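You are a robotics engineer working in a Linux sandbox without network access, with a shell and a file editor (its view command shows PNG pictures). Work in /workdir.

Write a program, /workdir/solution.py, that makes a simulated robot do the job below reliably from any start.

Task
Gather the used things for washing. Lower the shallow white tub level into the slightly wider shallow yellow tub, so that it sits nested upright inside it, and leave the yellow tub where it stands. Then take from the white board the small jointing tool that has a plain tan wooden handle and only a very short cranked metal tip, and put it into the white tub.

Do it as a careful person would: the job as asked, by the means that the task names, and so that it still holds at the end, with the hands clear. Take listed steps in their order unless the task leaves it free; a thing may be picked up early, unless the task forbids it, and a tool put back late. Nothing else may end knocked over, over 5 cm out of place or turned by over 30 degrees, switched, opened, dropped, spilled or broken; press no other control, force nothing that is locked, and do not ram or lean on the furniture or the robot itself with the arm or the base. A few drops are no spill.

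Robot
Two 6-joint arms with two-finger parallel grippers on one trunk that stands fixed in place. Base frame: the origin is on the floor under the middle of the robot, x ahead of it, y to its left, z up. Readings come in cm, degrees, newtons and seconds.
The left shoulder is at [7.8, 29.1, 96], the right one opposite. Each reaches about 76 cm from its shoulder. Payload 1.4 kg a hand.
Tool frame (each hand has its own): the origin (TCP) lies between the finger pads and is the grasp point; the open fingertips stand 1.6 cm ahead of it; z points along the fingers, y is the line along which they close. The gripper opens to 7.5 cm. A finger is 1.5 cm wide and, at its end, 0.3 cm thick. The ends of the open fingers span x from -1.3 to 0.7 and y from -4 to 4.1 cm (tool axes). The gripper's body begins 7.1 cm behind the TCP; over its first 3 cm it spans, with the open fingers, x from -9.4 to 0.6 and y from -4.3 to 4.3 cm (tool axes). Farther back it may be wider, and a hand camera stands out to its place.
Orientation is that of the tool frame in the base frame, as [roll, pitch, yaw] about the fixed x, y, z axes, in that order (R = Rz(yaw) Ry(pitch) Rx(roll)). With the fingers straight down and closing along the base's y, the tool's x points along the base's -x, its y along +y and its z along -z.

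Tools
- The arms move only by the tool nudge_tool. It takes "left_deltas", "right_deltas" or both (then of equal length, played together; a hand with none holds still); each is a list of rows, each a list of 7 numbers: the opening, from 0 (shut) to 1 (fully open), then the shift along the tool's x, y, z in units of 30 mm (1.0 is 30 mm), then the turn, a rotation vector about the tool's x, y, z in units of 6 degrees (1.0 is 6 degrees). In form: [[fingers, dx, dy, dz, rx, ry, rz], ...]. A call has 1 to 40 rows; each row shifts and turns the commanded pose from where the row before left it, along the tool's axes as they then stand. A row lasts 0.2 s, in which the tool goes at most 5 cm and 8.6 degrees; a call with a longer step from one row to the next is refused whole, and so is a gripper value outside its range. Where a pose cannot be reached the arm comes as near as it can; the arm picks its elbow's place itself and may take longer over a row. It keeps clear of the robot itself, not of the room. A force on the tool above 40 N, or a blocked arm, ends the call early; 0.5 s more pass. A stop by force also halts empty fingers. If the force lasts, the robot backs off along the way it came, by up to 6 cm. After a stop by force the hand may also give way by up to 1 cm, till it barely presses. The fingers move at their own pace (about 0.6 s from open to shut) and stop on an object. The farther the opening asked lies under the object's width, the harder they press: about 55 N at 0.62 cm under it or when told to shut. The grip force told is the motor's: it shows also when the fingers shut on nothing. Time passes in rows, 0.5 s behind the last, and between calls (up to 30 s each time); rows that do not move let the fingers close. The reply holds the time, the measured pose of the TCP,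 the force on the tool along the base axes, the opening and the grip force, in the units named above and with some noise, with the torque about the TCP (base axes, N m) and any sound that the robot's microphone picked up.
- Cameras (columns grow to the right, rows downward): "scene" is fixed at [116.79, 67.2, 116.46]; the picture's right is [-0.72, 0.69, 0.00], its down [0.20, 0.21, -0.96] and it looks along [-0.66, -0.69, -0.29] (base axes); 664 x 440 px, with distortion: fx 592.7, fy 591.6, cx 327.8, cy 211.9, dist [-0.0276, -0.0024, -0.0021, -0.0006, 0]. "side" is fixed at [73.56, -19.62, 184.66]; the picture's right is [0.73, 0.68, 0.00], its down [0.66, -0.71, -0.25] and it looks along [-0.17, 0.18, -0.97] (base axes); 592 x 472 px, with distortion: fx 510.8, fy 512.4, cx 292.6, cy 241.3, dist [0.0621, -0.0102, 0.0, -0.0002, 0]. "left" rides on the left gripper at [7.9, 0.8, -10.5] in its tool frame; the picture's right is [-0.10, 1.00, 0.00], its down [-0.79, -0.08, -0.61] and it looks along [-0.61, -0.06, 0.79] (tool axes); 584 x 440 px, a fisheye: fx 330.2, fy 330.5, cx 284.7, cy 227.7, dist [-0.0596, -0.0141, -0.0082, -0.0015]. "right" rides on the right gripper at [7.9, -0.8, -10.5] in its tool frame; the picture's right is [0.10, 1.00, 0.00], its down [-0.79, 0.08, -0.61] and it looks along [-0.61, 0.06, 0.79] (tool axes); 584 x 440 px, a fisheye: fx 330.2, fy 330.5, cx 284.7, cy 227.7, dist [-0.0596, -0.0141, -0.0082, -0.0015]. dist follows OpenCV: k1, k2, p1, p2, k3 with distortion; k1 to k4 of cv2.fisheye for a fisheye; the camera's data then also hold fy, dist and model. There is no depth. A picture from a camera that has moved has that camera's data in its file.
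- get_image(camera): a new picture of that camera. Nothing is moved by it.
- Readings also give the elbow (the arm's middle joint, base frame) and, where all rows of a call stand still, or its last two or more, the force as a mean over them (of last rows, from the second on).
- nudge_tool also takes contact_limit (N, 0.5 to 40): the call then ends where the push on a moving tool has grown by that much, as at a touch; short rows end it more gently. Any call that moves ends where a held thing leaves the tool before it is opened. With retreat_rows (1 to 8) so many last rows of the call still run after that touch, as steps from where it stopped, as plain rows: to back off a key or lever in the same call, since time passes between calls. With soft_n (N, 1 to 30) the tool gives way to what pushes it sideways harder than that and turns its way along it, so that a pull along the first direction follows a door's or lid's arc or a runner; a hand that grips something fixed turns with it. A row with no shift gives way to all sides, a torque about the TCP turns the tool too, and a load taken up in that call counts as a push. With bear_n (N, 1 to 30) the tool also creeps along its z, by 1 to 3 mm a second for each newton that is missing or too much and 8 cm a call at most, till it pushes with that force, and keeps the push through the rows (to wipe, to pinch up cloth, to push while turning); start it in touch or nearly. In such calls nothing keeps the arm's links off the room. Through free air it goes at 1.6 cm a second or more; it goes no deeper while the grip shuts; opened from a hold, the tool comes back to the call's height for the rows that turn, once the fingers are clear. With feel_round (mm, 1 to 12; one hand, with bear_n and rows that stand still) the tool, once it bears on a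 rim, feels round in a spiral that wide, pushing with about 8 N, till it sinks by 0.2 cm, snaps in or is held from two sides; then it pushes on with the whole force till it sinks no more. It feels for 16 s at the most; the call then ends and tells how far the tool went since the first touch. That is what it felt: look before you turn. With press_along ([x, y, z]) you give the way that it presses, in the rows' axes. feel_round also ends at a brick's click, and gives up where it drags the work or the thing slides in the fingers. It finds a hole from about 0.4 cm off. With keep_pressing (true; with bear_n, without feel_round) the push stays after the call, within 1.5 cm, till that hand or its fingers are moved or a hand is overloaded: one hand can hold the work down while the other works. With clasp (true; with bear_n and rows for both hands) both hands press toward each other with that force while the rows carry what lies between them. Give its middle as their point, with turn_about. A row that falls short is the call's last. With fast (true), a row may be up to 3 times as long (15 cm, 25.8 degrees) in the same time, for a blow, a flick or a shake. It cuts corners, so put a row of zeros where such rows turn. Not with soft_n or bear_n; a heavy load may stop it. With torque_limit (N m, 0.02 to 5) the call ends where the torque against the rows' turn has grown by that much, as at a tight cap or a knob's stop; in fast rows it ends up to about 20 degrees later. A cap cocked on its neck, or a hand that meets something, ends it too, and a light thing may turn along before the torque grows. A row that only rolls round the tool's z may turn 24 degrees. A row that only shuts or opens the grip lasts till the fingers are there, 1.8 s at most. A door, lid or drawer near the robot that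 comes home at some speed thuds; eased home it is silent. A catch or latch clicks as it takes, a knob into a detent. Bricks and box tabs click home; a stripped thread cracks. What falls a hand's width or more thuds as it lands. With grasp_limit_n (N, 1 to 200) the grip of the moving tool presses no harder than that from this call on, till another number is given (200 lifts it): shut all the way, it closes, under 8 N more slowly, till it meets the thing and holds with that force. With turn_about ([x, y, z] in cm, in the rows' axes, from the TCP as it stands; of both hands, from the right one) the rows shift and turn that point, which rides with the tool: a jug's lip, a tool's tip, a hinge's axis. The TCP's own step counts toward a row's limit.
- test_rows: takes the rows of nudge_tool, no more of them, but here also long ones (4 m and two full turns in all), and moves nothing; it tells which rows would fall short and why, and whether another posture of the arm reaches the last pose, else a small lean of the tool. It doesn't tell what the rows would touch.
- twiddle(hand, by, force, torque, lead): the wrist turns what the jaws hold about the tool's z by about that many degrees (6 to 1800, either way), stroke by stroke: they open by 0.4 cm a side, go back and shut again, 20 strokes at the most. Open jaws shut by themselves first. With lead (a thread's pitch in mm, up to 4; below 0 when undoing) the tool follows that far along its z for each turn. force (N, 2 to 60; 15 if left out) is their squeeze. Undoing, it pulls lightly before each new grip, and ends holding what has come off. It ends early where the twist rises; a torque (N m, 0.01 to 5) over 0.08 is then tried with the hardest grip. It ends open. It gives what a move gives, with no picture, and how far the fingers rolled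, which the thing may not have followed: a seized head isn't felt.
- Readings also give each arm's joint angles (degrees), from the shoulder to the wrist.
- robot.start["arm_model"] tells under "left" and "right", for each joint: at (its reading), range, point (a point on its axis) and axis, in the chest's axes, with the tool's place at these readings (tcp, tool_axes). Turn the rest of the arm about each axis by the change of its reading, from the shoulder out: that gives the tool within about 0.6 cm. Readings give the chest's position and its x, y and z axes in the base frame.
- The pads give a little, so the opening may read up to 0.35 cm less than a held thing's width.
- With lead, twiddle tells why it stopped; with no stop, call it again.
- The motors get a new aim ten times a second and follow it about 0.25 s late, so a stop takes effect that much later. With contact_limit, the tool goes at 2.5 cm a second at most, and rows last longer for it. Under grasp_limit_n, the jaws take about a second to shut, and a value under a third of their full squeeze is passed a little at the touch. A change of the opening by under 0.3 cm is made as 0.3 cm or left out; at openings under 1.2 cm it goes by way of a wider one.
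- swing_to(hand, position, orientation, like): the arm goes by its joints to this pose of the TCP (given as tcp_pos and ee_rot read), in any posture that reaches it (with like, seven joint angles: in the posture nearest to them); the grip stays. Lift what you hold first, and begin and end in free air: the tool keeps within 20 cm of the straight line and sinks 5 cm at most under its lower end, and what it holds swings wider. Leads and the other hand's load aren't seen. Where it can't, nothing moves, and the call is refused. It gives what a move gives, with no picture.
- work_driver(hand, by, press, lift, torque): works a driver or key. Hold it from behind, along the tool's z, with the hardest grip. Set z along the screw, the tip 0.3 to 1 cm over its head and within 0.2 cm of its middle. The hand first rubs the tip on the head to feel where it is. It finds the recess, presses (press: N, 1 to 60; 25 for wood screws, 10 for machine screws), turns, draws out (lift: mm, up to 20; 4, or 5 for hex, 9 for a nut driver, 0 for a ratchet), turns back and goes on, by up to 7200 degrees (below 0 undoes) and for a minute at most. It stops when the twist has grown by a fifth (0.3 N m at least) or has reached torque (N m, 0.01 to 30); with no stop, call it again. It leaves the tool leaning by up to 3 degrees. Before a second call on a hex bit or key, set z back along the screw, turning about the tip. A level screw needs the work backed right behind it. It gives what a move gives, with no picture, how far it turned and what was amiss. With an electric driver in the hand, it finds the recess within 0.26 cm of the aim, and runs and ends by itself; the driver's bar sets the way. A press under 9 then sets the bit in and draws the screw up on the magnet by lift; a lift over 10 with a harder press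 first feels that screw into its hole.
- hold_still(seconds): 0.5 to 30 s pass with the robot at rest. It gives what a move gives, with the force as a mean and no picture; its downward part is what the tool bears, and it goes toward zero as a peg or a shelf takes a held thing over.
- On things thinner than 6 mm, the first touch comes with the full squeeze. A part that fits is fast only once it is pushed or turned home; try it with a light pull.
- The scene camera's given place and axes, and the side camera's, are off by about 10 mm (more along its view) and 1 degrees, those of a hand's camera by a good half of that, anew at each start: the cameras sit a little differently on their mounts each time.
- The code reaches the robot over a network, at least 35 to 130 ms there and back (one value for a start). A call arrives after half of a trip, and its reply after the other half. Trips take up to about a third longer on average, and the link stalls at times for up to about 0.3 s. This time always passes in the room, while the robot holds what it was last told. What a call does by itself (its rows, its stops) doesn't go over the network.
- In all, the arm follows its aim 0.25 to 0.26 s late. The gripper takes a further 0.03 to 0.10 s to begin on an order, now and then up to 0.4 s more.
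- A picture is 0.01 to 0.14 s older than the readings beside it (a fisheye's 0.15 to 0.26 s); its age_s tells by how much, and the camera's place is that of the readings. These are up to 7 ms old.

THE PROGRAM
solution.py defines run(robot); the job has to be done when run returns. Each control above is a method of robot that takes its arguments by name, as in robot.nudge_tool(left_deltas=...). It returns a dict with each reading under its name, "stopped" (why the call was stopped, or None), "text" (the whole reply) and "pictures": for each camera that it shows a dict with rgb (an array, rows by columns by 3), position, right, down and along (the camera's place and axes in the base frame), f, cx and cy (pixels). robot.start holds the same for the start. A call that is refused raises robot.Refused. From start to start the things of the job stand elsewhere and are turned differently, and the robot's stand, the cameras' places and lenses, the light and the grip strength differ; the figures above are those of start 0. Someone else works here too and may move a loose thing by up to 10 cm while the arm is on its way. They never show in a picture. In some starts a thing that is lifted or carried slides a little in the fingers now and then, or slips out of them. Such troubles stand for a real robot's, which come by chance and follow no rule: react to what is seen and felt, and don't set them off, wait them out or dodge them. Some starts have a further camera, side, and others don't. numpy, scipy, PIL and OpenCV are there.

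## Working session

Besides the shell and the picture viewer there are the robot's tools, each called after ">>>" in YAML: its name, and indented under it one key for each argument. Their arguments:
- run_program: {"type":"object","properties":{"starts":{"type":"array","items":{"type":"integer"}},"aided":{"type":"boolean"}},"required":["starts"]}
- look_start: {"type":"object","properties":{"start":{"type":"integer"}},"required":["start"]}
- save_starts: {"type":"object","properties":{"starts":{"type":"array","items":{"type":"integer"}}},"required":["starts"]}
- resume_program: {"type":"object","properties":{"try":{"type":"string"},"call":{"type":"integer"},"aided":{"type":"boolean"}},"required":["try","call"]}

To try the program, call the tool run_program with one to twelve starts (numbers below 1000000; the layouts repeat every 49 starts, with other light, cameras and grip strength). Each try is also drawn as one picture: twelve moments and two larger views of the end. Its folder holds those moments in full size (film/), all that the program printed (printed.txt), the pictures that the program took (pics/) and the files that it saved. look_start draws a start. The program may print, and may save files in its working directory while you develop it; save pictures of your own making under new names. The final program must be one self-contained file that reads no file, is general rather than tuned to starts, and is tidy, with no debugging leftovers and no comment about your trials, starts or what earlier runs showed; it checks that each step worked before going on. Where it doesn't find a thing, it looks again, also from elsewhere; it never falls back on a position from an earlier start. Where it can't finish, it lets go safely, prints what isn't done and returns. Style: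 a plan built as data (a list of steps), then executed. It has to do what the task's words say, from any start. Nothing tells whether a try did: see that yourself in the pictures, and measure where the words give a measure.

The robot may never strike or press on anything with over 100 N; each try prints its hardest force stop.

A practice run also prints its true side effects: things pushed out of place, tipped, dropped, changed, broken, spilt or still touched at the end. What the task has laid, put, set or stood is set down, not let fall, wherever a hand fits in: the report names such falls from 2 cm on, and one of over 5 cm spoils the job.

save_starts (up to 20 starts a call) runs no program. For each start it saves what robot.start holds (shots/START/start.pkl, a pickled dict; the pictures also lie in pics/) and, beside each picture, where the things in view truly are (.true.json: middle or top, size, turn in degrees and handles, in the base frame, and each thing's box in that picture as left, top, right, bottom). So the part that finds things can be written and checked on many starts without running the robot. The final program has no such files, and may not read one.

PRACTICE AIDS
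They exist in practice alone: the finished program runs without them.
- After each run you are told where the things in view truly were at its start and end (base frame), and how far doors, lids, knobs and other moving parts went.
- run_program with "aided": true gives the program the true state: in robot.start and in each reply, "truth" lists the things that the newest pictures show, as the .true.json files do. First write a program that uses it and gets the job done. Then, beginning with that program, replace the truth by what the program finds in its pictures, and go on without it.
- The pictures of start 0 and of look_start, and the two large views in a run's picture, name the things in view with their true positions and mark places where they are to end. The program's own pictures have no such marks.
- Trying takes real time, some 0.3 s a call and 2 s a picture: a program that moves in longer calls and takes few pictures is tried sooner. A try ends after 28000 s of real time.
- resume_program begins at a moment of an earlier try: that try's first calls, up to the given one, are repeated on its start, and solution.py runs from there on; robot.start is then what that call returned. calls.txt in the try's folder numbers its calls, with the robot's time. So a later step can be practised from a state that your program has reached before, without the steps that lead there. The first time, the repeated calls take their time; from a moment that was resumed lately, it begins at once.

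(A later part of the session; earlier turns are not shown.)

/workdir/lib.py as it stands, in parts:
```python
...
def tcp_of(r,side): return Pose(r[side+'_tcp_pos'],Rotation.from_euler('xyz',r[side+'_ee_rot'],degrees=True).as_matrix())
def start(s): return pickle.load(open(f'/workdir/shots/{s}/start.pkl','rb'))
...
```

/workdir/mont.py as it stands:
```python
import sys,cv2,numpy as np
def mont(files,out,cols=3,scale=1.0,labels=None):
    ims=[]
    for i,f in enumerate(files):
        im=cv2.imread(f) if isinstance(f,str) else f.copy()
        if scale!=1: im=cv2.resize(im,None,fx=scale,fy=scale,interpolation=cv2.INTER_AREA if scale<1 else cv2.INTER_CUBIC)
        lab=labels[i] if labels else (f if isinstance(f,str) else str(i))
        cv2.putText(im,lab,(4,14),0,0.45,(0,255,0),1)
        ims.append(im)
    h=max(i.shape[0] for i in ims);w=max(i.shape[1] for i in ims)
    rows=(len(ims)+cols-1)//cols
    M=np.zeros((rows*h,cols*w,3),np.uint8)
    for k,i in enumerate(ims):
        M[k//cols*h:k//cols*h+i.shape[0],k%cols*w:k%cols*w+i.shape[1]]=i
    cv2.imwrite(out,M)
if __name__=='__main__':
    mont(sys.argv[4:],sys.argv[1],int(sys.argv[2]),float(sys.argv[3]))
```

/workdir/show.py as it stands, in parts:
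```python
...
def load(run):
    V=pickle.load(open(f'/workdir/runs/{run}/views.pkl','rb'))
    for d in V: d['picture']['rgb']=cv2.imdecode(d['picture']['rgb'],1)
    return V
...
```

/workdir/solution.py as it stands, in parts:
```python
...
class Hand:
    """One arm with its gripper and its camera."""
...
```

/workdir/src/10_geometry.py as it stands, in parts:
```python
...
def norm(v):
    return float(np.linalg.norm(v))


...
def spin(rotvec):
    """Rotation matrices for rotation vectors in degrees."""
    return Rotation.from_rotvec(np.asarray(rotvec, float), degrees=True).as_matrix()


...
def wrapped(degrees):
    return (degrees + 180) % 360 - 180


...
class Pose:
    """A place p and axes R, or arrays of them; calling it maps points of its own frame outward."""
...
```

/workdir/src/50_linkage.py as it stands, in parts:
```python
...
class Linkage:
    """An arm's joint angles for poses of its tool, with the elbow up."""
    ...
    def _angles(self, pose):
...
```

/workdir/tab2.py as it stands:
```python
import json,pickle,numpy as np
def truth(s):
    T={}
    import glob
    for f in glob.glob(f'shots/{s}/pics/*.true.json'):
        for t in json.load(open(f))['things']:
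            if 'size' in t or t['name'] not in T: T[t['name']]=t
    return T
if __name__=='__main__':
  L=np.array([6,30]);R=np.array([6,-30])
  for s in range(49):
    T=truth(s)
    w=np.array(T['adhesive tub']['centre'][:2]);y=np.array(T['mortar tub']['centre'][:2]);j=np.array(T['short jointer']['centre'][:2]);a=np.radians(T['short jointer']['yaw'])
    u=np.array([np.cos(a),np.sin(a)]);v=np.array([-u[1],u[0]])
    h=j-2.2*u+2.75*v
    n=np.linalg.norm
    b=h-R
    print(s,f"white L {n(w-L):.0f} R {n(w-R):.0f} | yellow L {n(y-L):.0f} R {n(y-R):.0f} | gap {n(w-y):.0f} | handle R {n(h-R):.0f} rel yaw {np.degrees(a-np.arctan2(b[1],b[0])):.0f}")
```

```bash
cd /workdir; cat src/80_job.py src/90_debug.py; tail -50 solution.py; cat show.py lib.py
```

```text
# ---------------------------------------------------------------- the job

CLEAR_Z = BENCH_Z + 11.0        # hands travel above this height
SURVEY = [(0, 38, 96, 20), (-35, 38, 96, 20), (30, 38, 96, 20), (0, 50, 94, 30), (-30, 50, 94, 30), (-65, 38, 96, 20)]


def standoff(grip):
    """From here the hand's camera has the thing that the grip is to take in full view."""
    return grip.shifted(-7.0 * grip.R[:, 2]).raised(4.5)


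def hover(grip):
    """Just clear of the thing, straight up between the fingers' faces."""
    across = grip.R[:, 1]
    return grip.shifted(3.3 * unit(Z - across * across[2]))


class Job:
    """The hands, what is known of the things, and the steps of the plan."""

    def __init__(self, robot):
        self.robot = robot
        readings = dict(robot.start)
        self.hands = [Hand(robot, readings, side) for side in ("right", "left")]
        self.fixed_cameras = [name for name in ("side", "scene") if name in readings["pictures"]]
        self.hand = self.hands[0]
        self.known = {}         # a thing's name: its latest sighting
        self.held = None        # the carried thing's sighting, in the tool frame

    # -- looking

    def fixed_views(self):
        for name in self.fixed_cameras:
            yield View(self.robot.get_image(camera=name)["pictures"][name])

    def survey_views(self):
        for post in SURVEY:
            for hand in self.hands:
                self.use(hand)
                hand.travel(hand.outpost(*post), CLEAR_Z)
                yield hand.look()

    def locate(self, heights, *sources):
        """Go through views until each of the shapes is found at one of its heights."""
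        missing = dict(heights)
        for view in chain(*sources):
            for shape, height in list(missing.items()):
                centre = np.array([55.0, 0.0, height])
                found = search(view, shape, centre, 60.0)
                if found:
                    ray = found.middle - view.camera.p
                    found.pose = found.pose.shifted(ray * (height - found.middle[2]) / ray[2])
                    self.known[shape.name] = found
                    del missing[shape]
            if not missing:
                return
        raise Setback("can't find the " + " or the ".join(shape.name for shape in missing))

    def observe(self, shape, view=None):
        """Measure a thing anew with the working hand's camera; returns how far that moves it."""
        view, last = view or self.hand.look(), self.known[shape.name]
        found = confirm(view, [last]) or search(view, last.shape, last.middle, 16.0)
        if not found:
            raise Setback(f"the {shape.name} isn't in sight where it was")
        self.known[shape.name] = found
        return norm(found.middle - last.middle)

    def inspect_load(self):
        """Measure how the carried thing sits in the hand; returns the view, with that thing covered."""
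        view, pose = self.hand.look(), self.hand.pose
        found = confirm(view, [Sighting(self.held.shape, pose @ self.held.pose)])
        if not found:
            raise Setback(f"the {self.held.shape.name} isn't seen in the hand")
        self.held = Sighting(found.shape, pose.inverse() @ found.pose)
        view.cover(found.shape, found.pose)
        return view

    # -- handling

    def park(self, hand):
        rest = hand.outpost(15, 25, 102, 5)
        if norm(hand.pose.p - rest.p) > 4.0:
            hand.travel(rest, CLEAR_Z)

    def use(self, hand):
        """Make this the working hand, with the other out of its way."""
        if hand is not self.hand:
            self.park(self.hand)
        self.hand = hand

    def carry(self, *goals, **options):
        stopped = self.hand.move(*goals, pace=2.0, **options)
        if stopped:
            raise Setback(stopped)

    def take(self, shape, planner):
        """Close in on a thing, measuring it anew at each stop, and grip it. Returns the plan that was used."""
        for _ in range(4):
            plan, hand = min(((planner(hand.linkage), hand) for hand in self.hands), key=lambda pair: pair[0][0])
            _, grip, opening, *_ = plan
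            self.use(hand)
            hand.opening = FULL_OPENING
            hand.travel(standoff(self.known[shape.name].pose @ grip), CLEAR_Z)
            if self.observe(shape) < 2.0:
                break
        hand.opening = opening
        for station, tolerance in ((hover, 0.5), (lambda pose: pose, 0.35)):
            for _ in range(3):
                stopped = hand.settle(station(self.known[shape.name].pose @ grip), pace=1.2)
                if self.observe(shape) > 2.5:
                    raise Setback(f"the {shape.name} has moved")
                miss = norm(station(self.known[shape.name].pose @ grip).p - hand.pose.p)
                if miss < tolerance:
                    break
        hand.set_opening(0.0)
        self.held = Sighting(self.known[shape.name].shape, hand.pose.inverse() @ self.known[shape.name].pose)
        return plan

    def release(self, opening, back):
        self.hand.set_opening(opening)
        self.held = None
        clear = self.hand.pose.shifted(back)
        self.hand.move(clear, clear.raised(3.0), pace=1.2)

    # -- steps

    def clear_hands(self):
        for hand in self.hands:
            hand.opening = FULL_OPENING
            self.park(hand)

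    def find_tubs(self):
        self.locate({tub: BENCH_Z + tub.height for tub in (WHITE, YELLOW)}, self.fixed_views(), self.survey_views())

    def pick_tub(self):
        *_, square, self.swing = self.take(
            WHITE, lambda linkage: plan_tub(linkage, self.known[WHITE.name].pose, self.known[YELLOW.name].pose))
        self.held = Sighting(WHITE, square.inverse())
        self.carry(self.hand.pose.raised(3.5))
        self.inspect_load()

    def tool_over_yellow(self, height, turn=0.0):
        """The tool's pose that holds the white tub on the yellow one's axis."""
        white, yellow = self.hand.pose @ self.held.pose, self.known[YELLOW.name].pose
        R = aligning(white.R[:, 2], yellow.R[:, 2]) @ about(white.R[:, 2], turn) @ white.R
        return Pose(yellow(Z * height), R) @ self.held.pose.inverse()

    def nest_tub(self):
        hand = self.hand
        lift = self.known[YELLOW.name].pose.p[2] + TUB_HOVER + 1.0 - hand.pose(self.held.pose.p)[2]
        self.carry(hand.pose.raised(lift), self.tool_over_yellow(TUB_HOVER + 0.5, self.swing))
        self.observe(YELLOW, self.inspect_load())
        for height, tolerance in ((TUB_HOVER, 0.5), (4.5, 0.4), (None, 0.25)):
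            for _ in range(3):
                tips = self.held.pose.inverse()(Fingers(hand.width).balls[:, :3])
                level = height or max(SEATED, 0.35 - tips[:22, 2].min())
                stopped = hand.settle(self.tool_over_yellow(level), pace=1.2)
                self.observe(YELLOW, self.inspect_load())
                if norm(self.tool_over_yellow(level).p - hand.pose.p) < tolerance:
                    break
        self.release(1.8, Z * 3.0)

    def check_nest(self):
        self.hand.opening = FULL_OPENING
        self.hand.move(standoff(self.hand.pose.raised(-6.0)))
        view, yellow = self.hand.look(), self.known[YELLOW.name]
        self.known[WHITE.name] = Sighting(WHITE, yellow.pose.raised(SEATED))
        self.observe(WHITE, view)

    def find_jointer(self):
        self.locate({JOINTER: BOARD_Z + Jointer.RADIUS}, self.survey_views())

    def pick_jointer(self):
        self.take(JOINTER, lambda linkage: plan_jointer(linkage, self.known[JOINTER.name], self.known[WHITE.name].pose))
        self.inspect_load()
        self.carry(self.hand.pose.raised(4.0))
        self.inspect_load()

    def lay_jointer(self):
        hand = self.hand
        _, laid = plan_laying(hand.linkage, self.held.shape, self.held.pose.inverse(), self.known[WHITE.name].pose)

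        def tool(height):
            return (self.known[WHITE.name].pose @ laid.raised(height)) @ self.held.pose.inverse()

        above = tool(9.0)
        self.carry(hand.pose.raised(excess(above.p[2], hand.pose.p[2])), above)
        self.observe(WHITE, self.inspect_load())
        for height, tolerance in ((7.0, 0.6), (3.0, 0.4), (0.1, 0.25)):
            for _ in range(3):
                stopped = hand.settle(tool(height), pace=1.2)
                self.observe(WHITE, self.inspect_load())
                if norm(tool(height).p - hand.pose.p) < tolerance:
                    break
        self.known[JOINTER.name] = Sighting(self.held.shape, hand.pose @ self.held.pose)
        self.release(hand.width + 1.4, -3.0 * hand.pose.R[:, 2])

    def check_jointer(self):
        self.hand.opening = FULL_OPENING
        self.hand.move(standoff(self.hand.pose.raised(-3.0)))
        view = self.hand.look()
        self.observe(WHITE, view)
        self.observe(JOINTER, view)


@dataclass
class Step:
    name: str
    action: object


PLAN = [
    Step("clear the view", Job.clear_hands),
    Step("find the tubs", Job.find_tubs),
    Step("pick up the white tub", Job.pick_tub),
    Step("lower it into the yellow tub", Job.nest_tub),
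    Step("see that it is nested", Job.check_nest),
    Step("find the jointer", Job.find_jointer),
    Step("pick up the jointer", Job.pick_jointer),
    Step("lay it into the white tub", Job.lay_jointer),
    Step("see that it lies in the tub", Job.check_jointer),
    Step("take the hands clear", Job.clear_hands),
]


def run(robot):
    job = Job(robot)
    for step in PLAN:
        try:
            step.action(job)
        except Setback as setback:
            print(f"Not done: {step.name}: {setback}")
            return
    print("Done.")


# ======== development only
import pickle, time, traceback
np.set_printoptions(precision=2, suppress=True, linewidth=200)
_LOG = open("debug.txt", "w"); _VIEWS = []; _N = [0]; _FITS = []
def _p(*a): print(*a, file=_LOG); _LOG.flush()
_play = Hand.play
def play(self, steps, **k):
    r = _play(self, steps, **k); _N[0] += (len(steps) + 41) // 40; R = self.readings
    _p("  #%d t%.0f" % (_N[0], R["t"]), self.side[0], "n%d" % len(steps), self.pose.p, "w", self.width, "g", R[self.side + "_grasp_force"], "F", R[self.side + "_force"], r or "",
       [l for l in R["text"].split("\n") if not l.startswith(("left_", "right_", "chest", "t:"))] or "")
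    return r
Hand.play = play
_move = Hand.move
def move(self, *goals, **k):
    r = _move(self, *goals, **k); g = goals[-1]
    _p("      err", self.pose.p - g.p, "%.1f" % self.pose.gap(g)[1], "margins %.1f %.0f" % self.linkage.margins(g))
    return r
Hand.move = move
_init = View.__init__
def init(self, picture, camera=None):
    _init(self, picture, camera); self.id = len(_VIEWS)
    _VIEWS.append(dict(picture=picture, camera=(self.camera.p, self.camera.R), fits=[], hand=None))
    if len(_VIEWS) > 2: _N[0] += 1
View.__init__ = init
_look = Hand.look
def look(self):
    v = _look(self); _VIEWS[-1]["hand"] = (self.side, self.pose.p, self.pose.R, self.width); return v
Hand.look = look
_fit = fit
def fit(*a):
    f = _fit(*a); _FITS.append(f); return f
_confirm = confirm
def _key(s): return s.name if s is not JOINTER_OVERTURNED else "over"
def confirm(view, guesses, *a, **k):
    del _FITS[:]
    f = _confirm(view, guesses, *a, **k)
    like = lambda f: (tub_likeness if isinstance(f.shape, Tub) else jointer_likeness)(view, f)
    b = f or (max(_FITS, key=like) if _FITS else None)
    if b:
        _VIEWS[view.id]["fits"].append((_key(b.shape), b.pose.p, b.pose.R, f is not None, like(b)))
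        _p("  v%d" % view.id, _key(b.shape), "OK" if f else "NO", "of", len(guesses), "like %.2f score %.2f seen %.2f" % (like(b), b.score, b.seen), b.middle, rotvec_of(b.pose.R).round(0),
           ("col %.2f" % whiteness(view, b.pose)) if isinstance(b.shape, Tub) else "mot %.3f" % mottling(view, b.pose))
    return f
_inspect = Job.inspect_load
def inspect_load(self, *a, **k):
    v = _inspect(self, *a, **k); _p("      held", self.held.middle, rotvec_of(self.held.pose.R).round(0)); return v
Job.inspect_load = inspect_load
_cheapest = cheapest
def cheapest(*a):
    r = _cheapest(*a); _p("  plan %.1f" % r[1], r[0].round(1)); return r
def _wrap(step):
    action = step.action
    def act(job):
        _p("==", step.name)
        try: return action(job)
        except Setback as e: _p("SETBACK", e); raise
    step.action = act
for _s in PLAN: _wrap(_s)
_run = run
def run(robot):
    t = time.process_time()
    try: _run(robot)
    finally:
        for v in _VIEWS:
            v["picture"] = dict(v["picture"], rgb=cv2.imencode(".png", v["picture"]["rgb"])[1])
        pickle.dump(_VIEWS, open("views.pkl", "wb")); print("cpu %.0f views %d" % (time.process_time() - t, len(_VIEWS)))
            distance, angle = self.pose.gap(goal)
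            if stopped or (distance < tolerance and angle < 5 * tolerance):
                break
        return stopped

    def set_opening(self, opening):
        self.opening = opening
        self.play([np.zeros(6)] * 2)

    def look(self):
        view = View(self.robot.get_image(camera=self.side)["pictures"][self.side], self.pose @ self.mount)
        view.cover(Fingers(self.width), self.pose)
        return view

    def outpost(self, angle, distance, height, lean):
        """A pose that faces away from the arm's base, at an angle that counts toward the arm's own side."""
        heading = angle if self.side == "left" else -angle
        return Pose(self.linkage.base + toward(heading) * distance + Z * height,
                    about(Z, heading) @ about(Y, -lean) @ FINGERS_DOWN)

    def travel(self, goal, floor):
        """Go to a pose by a way on which no part of the hand is lower than the floor, but at its ends."""
        def lifted(pose):
            balls = Fingers(self.width).balls
            return pose.raised(excess(floor, (pose(balls[:, :3])[:, 2] - balls[:, 3]).min()))

        if norm(goal.p - self.pose.p) < 1.0:
            return self.move(goal)
        return self.move(lifted(self.pose), lifted(self.pose.blend(goal, 0.5)), lifted(goal), goal, pace=3.5)


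import pickle
def run(robot):
    R=dict(robot.start);rng=np.random.default_rng(1);log=[]
    for side in('left','right'):
        h=Hand(robot,R,side);cmd=h.pose
        def go(goal,pace):
            nonlocal cmd
            d,a=cmd.gap(goal);path=cmd.blend(goal,np.linspace(0,1,int(max(d,a/2)/pace)+2));hops=path[:-1].inverse()@path[1:]
            st=h.play(np.c_[hops.p/3,rotvec_of(hops.R)/6]);cmd=goal
            log.append((side,cmd.p,cmd.R,pace,st,{k:v for k,v in R.items() if k.startswith(side) or k=='text'}))
        for post in((10,45,94,20),(0,58,92,40),(10,66,92,58)):
            c=h.outpost(*post);go(c,3)
            for i in range(22):
                sc=rng.choice([.3,.7,1.5])
                g=Pose(cmd.p+rng.normal(0,sc,3),spin(rng.normal(0,sc,3))@cmd.R).blend(c,.15)
                if i%5==4: g=cmd.raised(rng.choice([-2,2])*1.)
                if h.linkage.margins(g)[0]>.7 and g.p[2]>89: go(g,rng.choice([.5,1.2]))
        go(h.outpost(15,25,102,5),3)
    pickle.dump((robot.start['arm_model'],log),open('fr.pkl','wb'))
from lib import *
SH={'white tub':WHITE,'yellow tub':YELLOW,'jointer':JOINTER,'over':JOINTER_OVERTURNED}
def load(run):
    V=pickle.load(open(f'/workdir/runs/{run}/views.pkl','rb'))
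    for d in V: d['picture']['rgb']=cv2.imdecode(d['picture']['rgb'],1)
    return V
def view_of(d):
    v=View(d['picture'],Pose(*d['camera']))
    if d['hand']: v.cover(Fingers(d['hand'][3]),Pose(*d['hand'][1:3]))
    return v
if __name__=='__main__':
    V=load(sys.argv[1]);ids=[int(a) for a in sys.argv[2:]] or range(2,len(V));I=[]
    cols=2 if len(ids)<=4 else 3 if len(ids)<=9 else 4 if len(ids)<=16 else 5 if len(ids)<=30 else 6
    for i in ids:
        d=V[i];o=draw(view_of(d),[Sighting(SH[f[0]],Pose(f[1],f[2])) for f in d['fits']]);w=min(700,1800//cols);o=cv2.resize(o,(w,w*3//4),interpolation=cv2.INTER_AREA)
        cv2.putText(o,'v%d '%i+' '.join('%s%.2f%s'%(f[0][0],f[4],'' if f[3] else '!') for f in d['fits']),(4,14),0,.5,(0,255,0));I.append(o)
    I+=[0*I[0]]*(-len(I)%cols);cv2.imwrite('/workdir/my/m.png',np.vstack([np.hstack(I[k:k+cols]) for k in range(0,len(I),cols)]))
import glob,pickle,json,sys,time
for _f in sorted(glob.glob('/workdir/src/[0-8]*.py')): exec(compile(open(_f).read(),_f,'exec'))
from mont import mont
from tab2 import truth
def tcp_of(r,side): return Pose(r[side+'_tcp_pos'],Rotation.from_euler('xyz',r[side+'_ee_rot'],degrees=True).as_matrix())
def start(s): return pickle.load(open(f'/workdir/shots/{s}/start.pkl','rb'))
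def draw(v,sights,crop=False,z=1,g=.75,size=None):
    o=(255*(v.rgb[...,::-1]/255.)**g).astype(np.uint8)
    U=[v.project(s.pose(s.shape.outline(s.pose.inverse()(v.camera.p))[0])) for s in sights if s is not None]
    x0=y0=0
    if crop and U:
        A=np.vstack(U);x0,y0=np.clip(A.min(0)-15,0,[o.shape[1]-20,o.shape[0]-20]).astype(int);x1,y1=np.maximum(A.max(0)+15,[x0+20,y0+20]).astype(int);o=o[y0:y1,x0:x1]
    if size: z=size/max(o.shape[:2])
    o=cv2.resize(o,None,fx=z,fy=z,interpolation=cv2.INTER_CUBIC)
    for k,u in enumerate(U):
        for p in (u-[x0,y0]+.5)*z-.5: cv2.circle(o,tuple(p.round().astype(int).tolist()),1,[(0,0,255),(0,255,0),(255,0,255),(0,255,255)][k%4],-1)
    return o
_M={}
def mount(s,side):
    if (s,side) not in _M:
        d=start(s);v=View(d['pictures'][side]);T=tcp_of(d,side)
        _M[s,side]=fit(v,Fingers(d[side+"_width"]),T,.6,.4).pose.inverse()@v.camera
    return _M[s,side]
def handview(s,side,r,pic):
    T=tcp_of(r,side);v=View(pic,T@mount(s,side))
    v.cover(Fingers(r[side+'_width']),T)
    return v
def true_pose(t):
    if t['name']=='short jointer':
        R=spin(Z*t['yaw']);return Pose(np.array(t['centre'])+R@[-7.8,3.2,0],spin(Z*(t['yaw']-4.5)))
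    return Pose([*t['centre'][:2],t['foot_top_z'][1]])
```

```bash
cd /workdir; python - <<'E'
s=open('solution.py').read()
s=s.replace("""    for side in('left','right'):
        h=Hand(robot,R,side);cmd=h.pose
""","""    HS={side:Hand(robot,R,side) for side in('left','right')}
    for side in('left','right'):
        h=HS[side];cmd=h.pose
        log.append((side,cmd.p,cmd.R,0,None,{k:v for k,v in R.items() if k.startswith(side) or k=='text'}))
""")
open('solution.py','w').write(s)
E
cp solution.py my/friction_exp.py; ls runs; cat runs/006_start4/debug.txt | head -120
```

```text
004_start1
005_start12
005_start4
005_start9
006_start4
007_start30
007_start4
007_start9
== clear the view
  #1 t4 r n10 [ 30.01 -36.48 102.01] w 7.5 g 0.0 F [-1.5, 0.6, -1.7]  ["right joints allow a turn about the tool's z of: [120.0, -120.0]"]
      err [-0.15  0.    0.01] 0.5 margins 12.1 8
  #2 t6 l n6 [ 30.12  36.5  101.83] w 7.5 g 0.1 F [1.8, 0.5, 1.4]  ["left joints allow a turn about the tool's z of: [120.0, -120.0]"]
      err [-0.04  0.04 -0.17] 0.5 margins 12.1 8
== find the tubs
  v2 white tub OK of 5 like 0.78 score 0.78 seen 1.00 [62.42 16.91 83.16] [-1. -0. -0.] col 1.22
  v2 yellow tub OK of 5 like 0.87 score 0.87 seen 1.00 [44.25 -7.62 81.99] [-1.  1.  0.] col 0.69
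== pick up the white tub
  plan 3.2 [-0.9 58.   9.1  5.  30.4]
  plan 0.1 [ -0.1  30.3  -0.1 -27.  -44.1]
  #4 t13 l n14 [55.46 12.56 93.69] w 7.5 g 0.1 F [-5.1, 2.9, -1.7]  ["left joints allow a turn about the tool's z of: [110.0, -130.0]"]
      err [-0.01  0.25  0.42] 0.8 margins 5.4 45
  v3 white tub OK of 1 like 0.72 score 0.72 seen 0.96 [62.52 15.91 83.28] [ 0. -1.  0.] col 1.28
  #6 t16 l n7 [58.8  10.08 86.59] w 4.51 g 0.1 F [-5.5, 2.4, 0.1]  ["left joints allow a turn about the tool's z of: [110.0, -130.0]"]
      err [-0.13  0.11  0.04] 0.6 margins 4.2 51
  v4 white tub OK of 1 like 0.64 score 0.64 seen 0.90 [62.36 15.88 83.21] [ 0. -1.  0.] col 1.28
  #8 t18 l n3 [59.41  9.97 83.91] w 4.51 g 0.1 F [0.1, 0.3, 1.6]  ["left joints allow a turn about the tool's z of: [110.0, -130.0]"]
      err [ 0.41 -0.42  0.67] 0.9 margins 5.1 58
  #9 t19 l n1 [59.05 10.3  83.05] w 4.51 g 0.0 F [0.7, -0.6, 2.0]  ["left joints allow a turn about the tool's z of: [110.0, -130.0]"]
      err [ 0.05 -0.09 -0.19] 0.1 margins 5.1 58
  v5 white tub OK of 1 like 0.58 score 0.58 seen 0.93 [62.32 16.18 83.21] [ 0. -1.  0.] col 1.23
  #11 t20 l n1 [58.77 10.81 82.85] w 4.51 g 0.0 F [-5.4, 1.5, -0.7]  ["left joints allow a turn about the tool's z of: [110.0, -130.0]"]
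      err [-0.18  0.12 -0.42] 0.7 margins 5.0 57
  #12 t22 l n1 [58.88 10.79 82.88] w 4.51 g 0.1 F [-3.9, 2.0, -0.7]  ["left joints allow a turn about the tool's z of: [110.0, -130.0]"]
      err [-0.07  0.1  -0.39] 0.3 margins 5.0 57
  #13 t23 l n1 [58.97 10.68 83.11] w 4.51 g 0.0 F [2.8, -0.5, -0.2]  ["left joints allow a turn about the tool's z of: [110.0, -130.0]"]
      err [ 0.02 -0.01 -0.16] 0.1 margins 5.0 57
  v6 white tub OK of 1 like 0.57 score 0.57 seen 0.93 [62.32 16.11 83.26] [ 0. -1.  0.] col 1.18
  #15 t25 l n2 [59.02 10.73 83.13] w 0.59 g 50.7 F [-0.1, -0.7, 0.0]  ["left joints allow a turn about the tool's z of: [110.0, -130.0]"]
  #16 t26 l n2 [58.61 10.86 85.32] w 0.5 g 50.7 F [0.7, -0.6, -2.5]  ["left joints allow a turn about the tool's z of: [110.0, -130.0]"]
      err [-0.41  0.13 -1.31] 1.4 margins 4.1 51
  v7 white tub OK of 1 like 0.57 score 0.57 seen 0.85 [62.13 16.06 84.24] [-8.  2. -0.] col 1.19
      held [0.34 6.02 2.07] [ -41. -143.  -12.]
== lower it into the yellow tub
  #18 t32 l n20 [ 39.81 -11.13  93.82] w 0.5 g 50.5 F [-3.5, 6.5, -2.9]  ["left joints allow a turn about the tool's z of: [120.0, -110.0]"]
      err [ 0.11 -0.02  1.25] 1.5 margins 2.7 33
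  v8 white tub OK of 1 like 0.55 score 0.55 seen 0.85 [44.73 -7.14 93.5 ] [ -2.   0. -17.] col 1.19
      held [0.34 6.   2.04] [ -41. -143.  -13.]
  v8 yellow tub OK of 1 like 0.76 score 0.76 seen 0.36 [44.33 -8.56 83.6 ] [-1. -1.  0.] col 0.40
  #20 t34 l n2 [ 39.11 -12.14  92.23] w 0.5 g 51.1 F [-2.5, 6.6, -2.6]  ["left joints allow a turn about the tool's z of: [120.0, -110.0]"]
      err [-0.09  0.26 -0.04] 0.9 margins 2.7 35
  #21 t35 l n1 [ 39.31 -12.48  92.33] w 0.5 g 51.4 F [-2.5, 2.5, -1.2]  ["left joints allow a turn about the tool's z of: [120.0, -110.0]"]
      err [ 0.11 -0.08  0.06] 0.2 margins 2.7 35
  v9 white tub OK of 1 like 0.48 score 0.48 seen 0.85 [44.23 -8.47 92.25] [ -1.  -2. -17.] col 1.16
      held [0.35 6.   2.04] [ -41. -143.  -13.]
  v9 yellow tub OK of 1 like 0.75 score 0.75 seen 0.34 [44.24 -8.57 83.62] [-2. -2.  0.] col 0.71
  #23 t38 l n4 [ 39.28 -12.46  87.57] w 0.5 g 50.8 F [2.5, -4.0, 0.5]  ["left joints allow a turn about the tool's z of: [120.0, -110.0]"]
      err [ 0.11 -0.02 -0.63] 0.5 margins 4.4 46
  #24 t39 l n1 [ 39.2 -12.4  87.6] w 0.5 g 50.7 F [3.7, -5.3, -0.9]  ["left joints allow a turn about the tool's z of: [120.0, -110.0]"]
      err [ 0.03  0.04 -0.6 ] 0.5 margins 4.4 46
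  #25 t40 l n1 [ 39.12 -12.3   87.94] w 0.5 g 51.0 F [0.4, 1.0, -2.8]  ["left joints allow a turn about the tool's z of: [120.0, -110.0]"]
      err [-0.05  0.14 -0.26] 0.7 margins 4.4 46
  v10 white tub OK of 1 like 0.57 score 0.57 seen 0.85 [43.99 -8.28 87.76] [ -1.  -0. -17.] col 1.21
      held [0.43 5.94 2.11] [ -40. -142.  -13.]
  v10 yellow tub OK of 1 like 0.68 score 0.74 seen 0.40 [44.18 -8.52 83.79] [-1. -1.  0.] col 0.90
  #27 t42 l n1 [ 39.31 -12.65  88.88] w 0.5 g 51.2 F [2.1, -4.3, -0.4]  ["left joints allow a turn about the tool's z of: [120.0, -110.0]"]
      err [ 0.08 -0.2   0.46] 1.0 margins 4.5 46
  #28 t43 l n1 [ 39.18 -12.56  88.71] w 0.5 g 51.5 F [2.3, -3.6, 0.2]  ["left joints allow a turn about the tool's z of: [120.0, -110.0]"]
      err [-0.05 -0.11  0.29] 0.7 margins 4.5 46
  #29 t44 l n1 [ 39.14 -12.45  88.75] w 0.5 g 51.3 F [-1.1, 2.7, -0.8]  ["left joints allow a turn about the tool's z of: [120.0, -110.0]"]
      err [-0.09 -0.    0.33] 0.3 margins 4.5 46
  v11 white tub OK of 1 like 0.56 score 0.56 seen 0.85 [44.11 -8.46 88.71] [ -1.   1. -17.] col 1.22
      held [0.3  6.02 2.08] [ -40. -140.  -14.]
  v11 yellow tub OK of 1 like 0.65 score 0.71 seen 0.46 [44.14 -8.54 83.65] [-2. -2.  0.] col 0.90
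  #31 t46 l n2 [ 39.   -12.18  87.  ] w 0.5 g 51.0 F [1.7, -3.3, -1.7]  ["left joints allow a turn about the tool's z of: [120.0, -110.0]"]
      err [-0.04  0.23 -0.96] 1.4 margins 5.7 52
  #32 t47 l n1 [ 38.95 -12.49  88.07] w 0.5 g 50.8 F [3.0, -2.1, -1.2]  ["left joints allow a turn about the tool's z of: [120.0, -110.0]"]
      err [-0.09 -0.08  0.11] 0.4 margins 5.7 52
  v12 white tub OK of 1 like 0.51 score 0.51 seen 0.85 [44.09 -8.57 88.25] [ -1.  -3. -18.] col 1.18
      held [0.2  6.07 2.2 ] [ -40. -140.  -14.]
  v12 yellow tub OK of 1 like 0.63 score 0.69 seen 0.43 [44.14 -8.55 83.81] [-1. -1.  0.] col 0.90
  #34 t50 l n3 [ 39.15 -12.65  87.47] w 0.5 g 51.2 F [-0.3, -0.2, 1.1]  ["left joints allow a turn about the tool's z of: [120.0, -110.0]"]
      err [ 0.18 -0.22  1.92] 2.0 margins 5.9 54
  #35 t51 l n2 [ 38.89 -12.44  85.18] w 0.5 g 51.6 F [-0.9, 0.2, 0.9]  ["left joints allow a turn about the tool's z of: [120.0, -110.0]"]
      err [-0.08 -0.01 -0.37] 0.3 margins 5.9 54
  #36 t52 l n1 [ 38.93 -12.38  85.25] w 0.5 g 51.0 F [-2.7, 4.9, -1.1]  ["left joints allow a turn about the tool's z of: [120.0, -110.0]"]
      err [-0.04  0.05 -0.3 ] 0.3 margins 5.9 54
  v13 white tub OK of 1 like 0.50 score 0.50 seen 0.86 [42.21 -8.26 85.05] [  1.  -8. -18.] col 1.11
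      held [1.41 4.9  1.3 ] [ -40. -146.   -8.]
  v13 yellow tub NO of 1 like -0.18 score 0.31 seen 0.77 [46.61 -6.5  86.84] [-2.  9. -0.] col 1.11
  v13 yellow tub NO of 5 like 0.23 score 0.23 seen 0.73 [ 33.62 -17.8   83.37] [ 4. -2. -0.] col 0.82
SETBACK the yellow tub isn't in sight where it was
```

>>> run_program:
  starts: [4]

```text
start 4: the program ran to its end; ended at 221 s after 138 calls; force stops 0; side effects: none; picture: runs/008_start4/film.png
truly, at the start (base frame, cm): adhesive tub middle [62.2, 16.4, 79.4], turned 58.0 degrees; mortar tub middle [44.3, -7.6, 79.7], turned 36.0 degrees; short jointer middle [63.0, -32.3, 79.2], turned 22.0 degrees
truly, at the end (base frame, cm): adhesive tub middle [62.2, 16.4, 79.4], turned 58.0 degrees; mortar tub middle [44.3, -7.6, 79.7], turned 36.0 degrees; short jointer middle [63.0, -32.3, 79.2], turned 22.0 degrees; pointing jointer middle [67.8, -42.6, 79.2], turned -14.0 degrees
truly, parts that move: safety drawer slides from 0 (shut) to 330 (open) mm: 0 at the start, 0 to 0 on the way, 0 at the end; fixings drawer slides from 0 (shut) to 330 (open) mm: 0 at the start, 0 to 0 on the way, 0 at the end
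```

```bash
cd /workdir; cat > f1.py <<'E'
from lib import *
np.set_printoptions(precision=2,suppress=True,linewidth=200)
model,log=pickle.load(open('runs/008_start4/fr.pkl','rb'))
d=start(4)
for side in('left','right'):
    L=Linkage(model[side],np.array(d['chest position']))
    def J(p): return L.now+L.signs*wrapped(L._angles(p)[0]-L.zero)
    pc=pm=None
    for s,p,R,pace,st,r in log:
        if s!=side: continue
        c=J(Pose(p,R));m=J(tcp_of(r,side));q=np.array(r[side+'_joint angles'])[L.JOINTS]
        if pc is not None: print(s[0],pace,'dc',c-pc,'e',m-c,'| xyz',tcp_of(r,side).p-p)
        pc,pm=c,m
E
OMP_NUM_THREADS=1 python f1.py | head -75
```

```text
l 3 dc [ 21.92  26.06 -15.93 -29.55  -0.35  31.82] e [-0.15 -0.47  0.05  0.12 -0.45 -0.14] | xyz [-0.06 -0.01  0.32]
l 1.2 dc [ 0.07  1.53 -0.64 -0.72  0.46 -0.43] e [-0.03 -0.67  0.88 -0.07 -0.21  0.28] | xyz [-0.31 -0.11  0.07]
l 0.5 dc [-0.05 -0.19  0.05 -0.1   0.   -0.04] e [ 0.02 -0.41  0.26  0.12 -0.21  0.33] | xyz [-0.12 -0.13  0.17]
l 0.5 dc [-0.06  0.16 -0.3   0.12 -0.28  0.09] e [ 0.03 -0.54  0.51  0.02 -0.05  0.19] | xyz [-0.19 -0.09  0.15]
l 0.5 dc [-0.44  0.82  0.06 -0.82 -0.67 -0.29] e [ 0.23 -0.36  0.1   0.39  0.04  0.26] | xyz [-0.15 -0.22  0.2 ]
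l 0.5 dc [ 0.    0.41  3.91 -4.32  0.    0.  ] e [ 0.14 -0.53 -0.56  0.53  0.    0.17] | xyz [ 0.11 -0.1   0.66]
l 1.2 dc [ 0.56 -1.27  0.85  0.11  0.16  0.41] e [-0.12  0.47  0.18 -0.31 -0.11 -0.14] | xyz [-0.01  0.07 -0.43]
l 0.5 dc [-0.03 -0.97  0.55  0.34  0.08  0.17] e [-0.1   0.8  -0.32 -0.46 -0.2  -0.31] | xyz [ 0.27  0.09 -0.41]
l 1.2 dc [ 1.2   1.58 -5.58  5.27 -0.44  0.02] e [-0.13 -0.68  0.6  -0.37  0.17  0.02] | xyz [-0.09  0.13  0.24]
l 0.5 dc [ 1.87 -0.53  1.37 -0.64  0.48  0.74] e [-0.2  -0.18 -0.18  0.21 -0.05 -0.25] | xyz [-0.02  0.16  0.22]
l 0.5 dc [ 0.    0.43  3.88 -4.32  0.    0.  ] e [-0.03 -0.5  -0.07  0.21  0.01 -0.09] | xyz [-0.02  0.03  0.4 ]
l 1.2 dc [-0.96 -1.67  1.22  0.03  0.06 -1.56] e [ 0.4   1.03 -0.53  0.06 -0.02  0.4 ] | xyz [ 0.18 -0.33 -0.51]
l 1.2 dc [-1.39 -1.13  0.7  -0.22 -1.16 -0.01] e [ 0.57  0.8  -0.06 -0.32  0.72  0.39] | xyz [ 0.14 -0.24 -0.55]
l 1.2 dc [ 0.03 -0.96 -0.72  2.68  1.08  0.33] e [ 0.24  0.79  0.54 -0.51 -0.24  0.06] | xyz [-0.04 -0.27 -0.81]
l 0.5 dc [-1.05  0.49  1.91 -2.5  -0.62 -1.56] e [ 0.22  0.49 -0.92  0.85  0.27  0.42] | xyz [ 0.06 -0.11  0.05]
l 1.2 dc [ 0.   -0.4  -3.95  4.35  0.    0.  ] e [ 0.11  0.73  0.44 -0.15  0.25  0.31] | xyz [-0.16 -0.06 -0.74]
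l 0.5 dc [-0.72 -0.4   0.55 -0.21 -0.3  -0.38] e [ 0.21  0.91 -0.15 -0.08  0.47  0.21] | xyz [ 0.06 -0.03 -0.58]
l 0.5 dc [ 0.3  -0.83  3.45 -4.17  0.84  1.21] e [ 0.12  0.98 -0.52  0.46  0.02 -0.03] | xyz [ 0.01 -0.08 -0.48]
l 0.5 dc [ 5.27 -6.8   7.96 -2.7   4.18  2.41] e [-0.26  0.85 -0.27  0.21 -0.4  -0.39] | xyz [-0.01  0.1  -0.47]
l 1.2 dc [-0.54  0.76 -0.99  0.44 -0.39  0.01] e [ 0.01  0.02  0.81 -0.35 -0.09 -0.38] | xyz [-0.23 -0.03 -0.41]
l 0.5 dc [ 0.   -0.33 -4.09  4.43  0.    0.  ] e [ 0.05  0.42  0.48 -0.52 -0.11 -0.43] | xyz [ 0.01 -0.04 -0.5 ]
l 0.5 dc [-0.86  1.44 -1.29  0.25 -0.64 -0.3 ] e [ 0.42 -0.41  0.39 -0.29  0.37 -0.03] | xyz [-0.01 -0.2   0.12]
l 1.2 dc [-0.34  1.55 -1.2  -0.16 -0.45  0.49] e [ 0.43 -0.69  0.95 -0.15  0.49 -0.07] | xyz [-0.31 -0.22  0.02]
l 3 dc [  7.13  20.28 -19.7  -19.13  -2.39  -1.29] e [-0.2  -1.16  1.53 -0.37  0.46  0.31] | xyz [-0.39  0.31  0.21]
l 1.2 dc [ 0.66  0.07 -0.09 -0.04  0.5   0.24] e [-0.22 -1.04  1.19 -0.29 -0.01  0.1 ] | xyz [-0.29  0.22  0.3 ]
l 0.5 dc [-0.28  0.29 -1.58  1.15 -0.17 -0.23] e [-0.11 -0.58  0.35 -0.37  0.05  0.2 ] | xyz [0.04 0.11 0.42]
l 0.5 dc [-0.39  0.68 -1.5   1.34 -1.25  0.12] e [ 0.15 -0.43  0.12 -0.31  0.34  0.13] | xyz [ 0.09 -0.06  0.41]
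l 1.2 dc [-0.6   0.36 -0.83 -0.14  0.92  0.77] e [ 0.16 -0.74  0.85 -0.42 -0.25 -0.25] | xyz [-0.12 -0.22  0.27]
l 0.5 dc [ 0.    0.22 -4.94  4.72  0.    0.  ] e [ 0.1  -0.68  0.79 -0.82 -0.32 -0.22] | xyz [ 0.05 -0.18  0.34]
l 1.2 dc [ 1.61  2.63 -4.15  2.22  0.3   1.72] e [-0.32 -1.35  1.86 -1.46 -0.23 -0.43] | xyz [-0.03  0.3   0.44]
l 1.2 dc [-3.31 -3.84  1.55  2.78 -3.64 -2.65] e [ 0.41  0.65  0.28 -0.76  0.65  0.42] | xyz [ 0.21 -0.25 -0.66]
l 1.2 dc [-0.25 -1.21  4.25 -3.01 -0.04 -0.54] e [ 0.35  0.51  0.79 -0.32  0.5   0.47] | xyz [-0.15 -0.24 -0.94]
l 1.2 dc [ 0.37 -0.58  3.01 -2.63  0.35  0.09] e [ 0.05  1.09 -0.64  0.71  0.2   0.45] | xyz [-0.07 -0.03 -0.79]
l 0.5 dc [ 0.    0.59 -5.59  5.    0.    0.  ] e [ 0.06  0.42  0.13 -0.18  0.2   0.45] | xyz [ 0.03 -0.03 -0.45]
l 1.2 dc [ 0.72 -2.52  5.64 -3.44  0.12 -0.7 ] e [-0.4   0.79  0.24  0.   -0.07  0.34] | xyz [-0.09  0.35 -0.9 ]
l 1.2 dc [ 1.07  0.11  0.6  -1.48  0.69  1.15] e [-0.31  0.61  0.    0.37 -0.61 -0.36] | xyz [-0.14  0.16 -0.66]
l 0.5 dc [ 1.11 -0.12 -0.41 -0.37  0.99  1.31] e [-0.28  0.72  0.39  0.02 -0.48 -0.34] | xyz [-0.14  0.17 -0.95]
l 0.5 dc [ 0.04  0.43  0.86 -1.29  0.44  0.  ] e [-0.19  0.27 -0.34  0.71 -0.23 -0.25] | xyz [-0.14  0.14 -0.19]
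l 0.5 dc [ 0.   -0.08  4.68 -4.6   0.    0.  ] e [-0.2   0.46 -0.75  0.93 -0.24 -0.26] | xyz [-0.07  0.15 -0.15]
l 0.5 dc [-0.08 -0.29  1.83 -1.36  0.29 -0.  ] e [-0.12  0.76 -0.04  0.25 -0.48 -0.17] | xyz [-0.12  0.   -0.75]
l 1.2 dc [-0.3   2.74 -7.05  8.37 -3.07  0.96] e [-0.   -1.06  0.94 -0.79  0.28 -0.29] | xyz [-0.    0.1   0.56]
l 0.5 dc [ 0.05  2.27 -1.13 -1.04  0.74 -0.67] e [ 0.06 -0.94  1.08 -0.11  0.14  0.34] | xyz [-0.31 -0.04  0.25]
l 0.5 dc [ 1.08  0.84 -2.13  0.02  0.26 -0.9 ] e [-0.09 -0.36 -0.18  0.19 -0.06  0.44] | xyz [0.01 0.04 0.43]
l 1.2 dc [ 0.    0.09  4.38 -4.47  0.    0.  ] e [-0.14 -0.47 -0.45  0.58 -0.1   0.39] | xyz [0.   0.09 0.64]
l 1.2 dc [-0.13  2.68 -4.19  0.97  0.12 -0.29] e [-0.06 -0.59  0.46 -0.15 -0.15  0.26] | xyz [-0.07 -0.    0.32]
l 0.5 dc [-1.11 -0.75  0.67  0.51 -0.16 -1.01] e [ 0.09  0.05 -0.03 -0.18 -0.07  0.29] | xyz [ 0.07 -0.14  0.01]
l 3 dc [-10.25   2.81   3.74 -26.23   2.61   0.65] e [ 0.19 -0.93  0.55 -0.02 -0.38 -0.11] | xyz [-0.07 -0.34  0.63]
l 1.2 dc [ 0.16 -0.78  1.9  -1.47  0.08  0.16] e [ 0.04 -0.22 -0.38  0.44 -0.35 -0.26] | xyz [ 0.04 -0.12  0.38]
l 0.5 dc [-0.01  1.18 -1.82  0.64 -0.18  0.16] e [ 0.19 -1.13  1.09 -0.41  0.04 -0.35] | xyz [-0.16 -0.2   0.57]
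l 1.2 dc [ 0.36 -2.35  4.84 -1.22  1.11 -1.04] e [-0.1   1.13  0.1   0.04 -0.44  0.16] | xyz [-0.15 -0.06 -1.33]
l 1.2 dc [-1.66 -2.63  3.29  1.13 -3.35 -3.2 ] e [ 0.19  0.81  0.09 -0.75  0.29  0.34] | xyz [ 0.14 -0.13 -0.71]
l 0.5 dc [ 0.   -0.93 -2.95  3.88  0.    0.  ] e [ 0.21  0.77  1.02 -1.05  0.32  0.35] | xyz [-0.08 -0.18 -1.27]
l 0.5 dc [ 0.49 -1.55  2.93 -2.8   0.92  1.22] e [-0.02  0.95 -0.32  0.54 -0.26 -0.23] | xyz [-0.09 -0.05 -0.94]
l 0.5 dc [ 0.15  1.61 -2.78  1.16  0.02  0.57] e [-0.17 -0.65  1.28 -0.72 -0.34 -0.31] | xyz [-0.23  0.07 -0.02]
l 0.5 dc [ 0.38  1.62 -2.41  0.88  0.65  0.54] e [-0.28 -1.1   0.89 -0.58 -0.64 -0.5 ] | xyz [-0.12  0.15  0.72]
l 1.2 dc [-0.48  1.1  -4.17  2.71 -0.21  1.28] e [ 0.05 -1.29  1.57 -1.1  -0.18 -0.4 ] | xyz [-0.14 -0.1   0.58]
l 1.2 dc [ 0.    0.65  3.39 -4.04  0.    0.  ] e [ 0.05 -0.92 -0.03  0.13 -0.18 -0.4 ] | xyz [ 0.04 -0.07  0.99]
l 0.5 dc [ 1.7   4.94 -9.34  5.7   2.16  1.25] e [-0.22 -1.42  1.7  -1.21 -0.51 -0.33] | xyz [-0.13  0.12  0.69]
l 0.5 dc [-0.81  1.11 -1.6   0.04 -1.64 -0.93] e [ 0.29 -1.15  1.05 -0.49  0.48  0.43] | xyz [-0.08 -0.24  0.66]
l 1.2 dc [ 0.58 -0.84 -0.07  0.19 -0.93  1.55] e [-0.07 -0.34  0.87 -0.45  0.16 -0.17] | xyz [-0.14  0.12 -0.12]
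l 0.5 dc [-0.37 -1.63  2.72 -0.97 -0.12 -0.62] e [ 0.08  1.12 -0.18  0.42  0.02  0.21] | xyz [-0.12 -0.12 -1.25]
l 1.2 dc [ 0.   -0.16 -4.25  4.41  0.    0.  ] e [ 0.07  0.58  0.63 -0.65 -0.06  0.18] | xyz [ 0.01 -0.12 -0.92]
l 0.5 dc [ 0.13  3.9  -5.52  1.15  1.07  0.38] e [ 0.   -1.36  1.6  -1.21 -0.39 -0.07] | xyz [-0.04 -0.12  0.72]
l 0.5 dc [-0.27 -1.14  3.34 -2.23  0.28 -0.16] e [ 0.19 -0.1   0.67 -0.19 -0.48  0.09] | xyz [-0.07 -0.38 -0.32]
l 0.5 dc [-0.05  1.2  -1.53  0.39 -0.04 -0.04] e [ 0.21 -1.17  1.64 -0.56 -0.37  0.16] | xyz [-0.2  -0.4   0.27]
l 0.5 dc [ 1.06 -4.74 10.38 -4.26  2.79 -0.32] e [-0.24  0.77  0.08  0.14 -0.4   0.22] | xyz [-0.14  0.13 -0.96]
l 0.5 dc [ 0.   -0.34 -3.93  4.27  0.    0.  ] e [-0.16  0.85  0.82 -0.77 -0.31  0.21] | xyz [-0.06  0.07 -1.32]
l 0.5 dc [ 0.81 -3.62  7.37 -4.39  3.19 -0.53] e [-0.21  1.07 -0.32  0.5  -0.48  0.25] | xyz [-0.09  0.06 -1.09]
l 1.2 dc [-2.58  2.01 -5.07  3.17 -2.98 -0.89] e [ 0.2  -0.97  1.19 -1.24  0.29  0.32] | xyz [ 0.05 -0.17  0.57]
l 3 dc [ -4.6  -50.44  40.05  61.68  -2.82   0.64] e [ 0.27  0.11  0.1  -0.41  0.45  0.57] | xyz [ 0.15  0.01 -0.1 ]
r 3 dc [-38.92  18.75  -7.23 -31.36   0.49 -28.63] e [-0.08 -0.53  0.66  0.06  0.21  0.3 ] | xyz [-0.31 -0.05  0.05]
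r 1.2 dc [ 0.32 -0.43  0.1   0.25  0.91  0.98] e [-0.18 -0.07  0.46 -0.1  -0.22 -0.18] | xyz [-0.17 -0.06 -0.18]
r 1.2 dc [ 0.    0.59 -1.16  0.25 -0.46  0.18] e [-0.17 -0.57  0.29  0.08  0.15 -0.35] | xyz [-0.18 -0.18  0.27]
r 0.5 dc [ 0.41  2.21 -6.88  5.3  -0.03 -0.5 ] e [-0.18 -1.05  1.   -0.68  0.17  0.15] | xyz [-0.13 -0.17  0.34]
r 1.2 dc [-2.82 -1.67  2.7  -0.43 -2.29 -2.42] e [ 0.05  0.3   0.19 -0.09  0.27  0.31] | xyz [-0.04 -0.01 -0.32]
```

```bash
cd /workdir; cat > f2.py <<'E'
from lib import *
np.set_printoptions(precision=2,suppress=True,linewidth=200)
model,log=pickle.load(open('runs/008_start4/fr.pkl','rb'))
d=start(4)
for side in('left','right'):
    L=Linkage(model[side],np.array(d['chest position']))
    def J(p): return L.now+L.signs*wrapped(L._angles(p)[0]-L.zero)
    rows=[(Pose(p,R),tcp_of(r,side),pace) for s,p,R,pace,st,r in log if s==side]
    C=np.array([J(c) for c,m,_ in rows]);M=np.array([J(m) for c,m,_ in rows])
    def jac(p):
        e=1e-2;return np.array([(J(Pose(p.p+e*k[:3],spin(e*k[3:])@p.R))-J(p))/e for k in np.eye(6)]).T
    JI=np.array([np.linalg.inv(jac(c)) for c,m,_ in rows])
    reach=np.array([norm((c.p-L.base)[:2]) for c,m,_ in rows])[:,None]/50-1
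    def pred(x,mode):
        dd,b=x[:6],x[6:12]
        if mode>0: dd=dd+x[12:18]*reach[1:]
        q=np.clip(M[:-1],C[1:]-dd+b,C[1:]+dd+b)
        if mode>1:
            # soft
            u=M[:-1]-C[1:]-b; q=C[1:]+b+dd*np.tanh(u/dd*x[18:24])
        return q
    def xyz(q): return np.einsum('nij,nj->ni',JI[1:],q-M[1:])
    print(side,'raw',xyz(C[1:]).std(0),'integrator',xyz(C[1:]+(M-C)[:-1]).std(0))
    for mode in(0,1,2):
        x=least_squares(lambda x:(pred(x,mode)-M[1:]).ravel(),np.r_[np.full(6,.5),np.zeros(12),np.full(6,.7)]).x
        print(mode,x.reshape(4,6),'\n  joint',(pred(x,mode)-M[1:]).std(0),'xyz',xyz(pred(x,mode)).std(0),abs(xyz(pred(x,mode))).max(0))
E
OMP_NUM_THREADS=1 python f2.py
```

```text
left raw [0.13 0.16 0.61 0.26 0.65 0.31] integrator [0.16 0.19 0.62 0.3  0.68 0.3 ]
0 [[ 0.22  0.86  0.51  0.46  0.34  0.29]
 [ 0.03 -0.03  0.37 -0.23  0.    0.05]
 [ 0.    0.    0.    0.    0.    0.  ]
 [ 0.7   0.7   0.7   0.7   0.7   0.7 ]] 
  joint [0.11 0.24 0.44 0.33 0.18 0.14] xyz [0.11 0.09 0.18 0.15 0.25 0.14] [0.43 0.2  0.6  0.68 0.65 0.79]
1 [[ 0.25  0.74  0.45  0.4   0.34  0.25]
 [ 0.02  0.    0.35 -0.22  0.04  0.04]
 [-0.16  0.83  0.38  0.54  0.15  0.33]
 [ 0.7   0.7   0.7   0.7   0.7   0.7 ]] 
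  joint [0.11 0.21 0.43 0.31 0.17 0.13] xyz [0.1  0.09 0.18 0.15 0.23 0.14] [0.35 0.25 0.66 0.66 0.65 0.71]
2 [[ 0.27  0.78  0.47  0.47  0.45  0.27]
 [ 0.03  0.    0.36 -0.21 -0.02  0.04]
 [-0.09  0.89  0.35  0.53 -0.12  0.44]
 [ 0.57  1.19  1.1   0.48  0.63  0.97]] 
  joint [0.09 0.2  0.43 0.3  0.15 0.13] xyz [0.09 0.08 0.19 0.13 0.21 0.14] [0.38 0.21 0.71 0.51 0.7  0.64]
right raw [0.12 0.13 0.61 0.23 0.63 0.25] integrator [0.14 0.17 0.77 0.31 0.84 0.32]
0 [[ 0.16  0.86  0.43  0.43  0.29  0.3 ]
 [-0.02  0.21 -0.26  0.24  0.14 -0.  ]
 [ 0.    0.    0.    0.    0.    0.  ]
 [ 0.7   0.7   0.7   0.7   0.7   0.7 ]] 
  joint [0.08 0.25 0.55 0.41 0.15 0.14] xyz [0.11 0.07 0.24 0.16 0.29 0.14] [0.38 0.28 1.12 0.6  0.93 0.42]
1 [[ 0.16  0.76  0.4   0.4   0.04  0.33]
 [-0.02  0.22 -0.27  0.24  0.15 -0.  ]
 [-0.    0.78  0.25  0.25  1.08 -0.27]
 [ 0.7   0.7   0.7   0.7   0.7   0.7 ]] 
  joint [0.08 0.22 0.55 0.4  0.17 0.14] xyz [0.1  0.08 0.23 0.18 0.27 0.13] [0.36 0.21 1.14 0.55 0.95 0.45]
2 [[ 0.18  0.78  0.7   0.48  0.27  0.39]
 [-0.02  0.22 -0.28  0.21  0.12 -0.02]
 [-0.02  0.78  1.41  0.35  0.22 -0.27]
 [ 0.61  1.1   0.12  0.28  0.95  0.78]] 
  joint [0.08 0.21 0.51 0.38 0.15 0.13] xyz [0.11 0.06 0.24 0.15 0.29 0.11] [0.31 0.3  1.01 0.55 0.74 0.34]
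```

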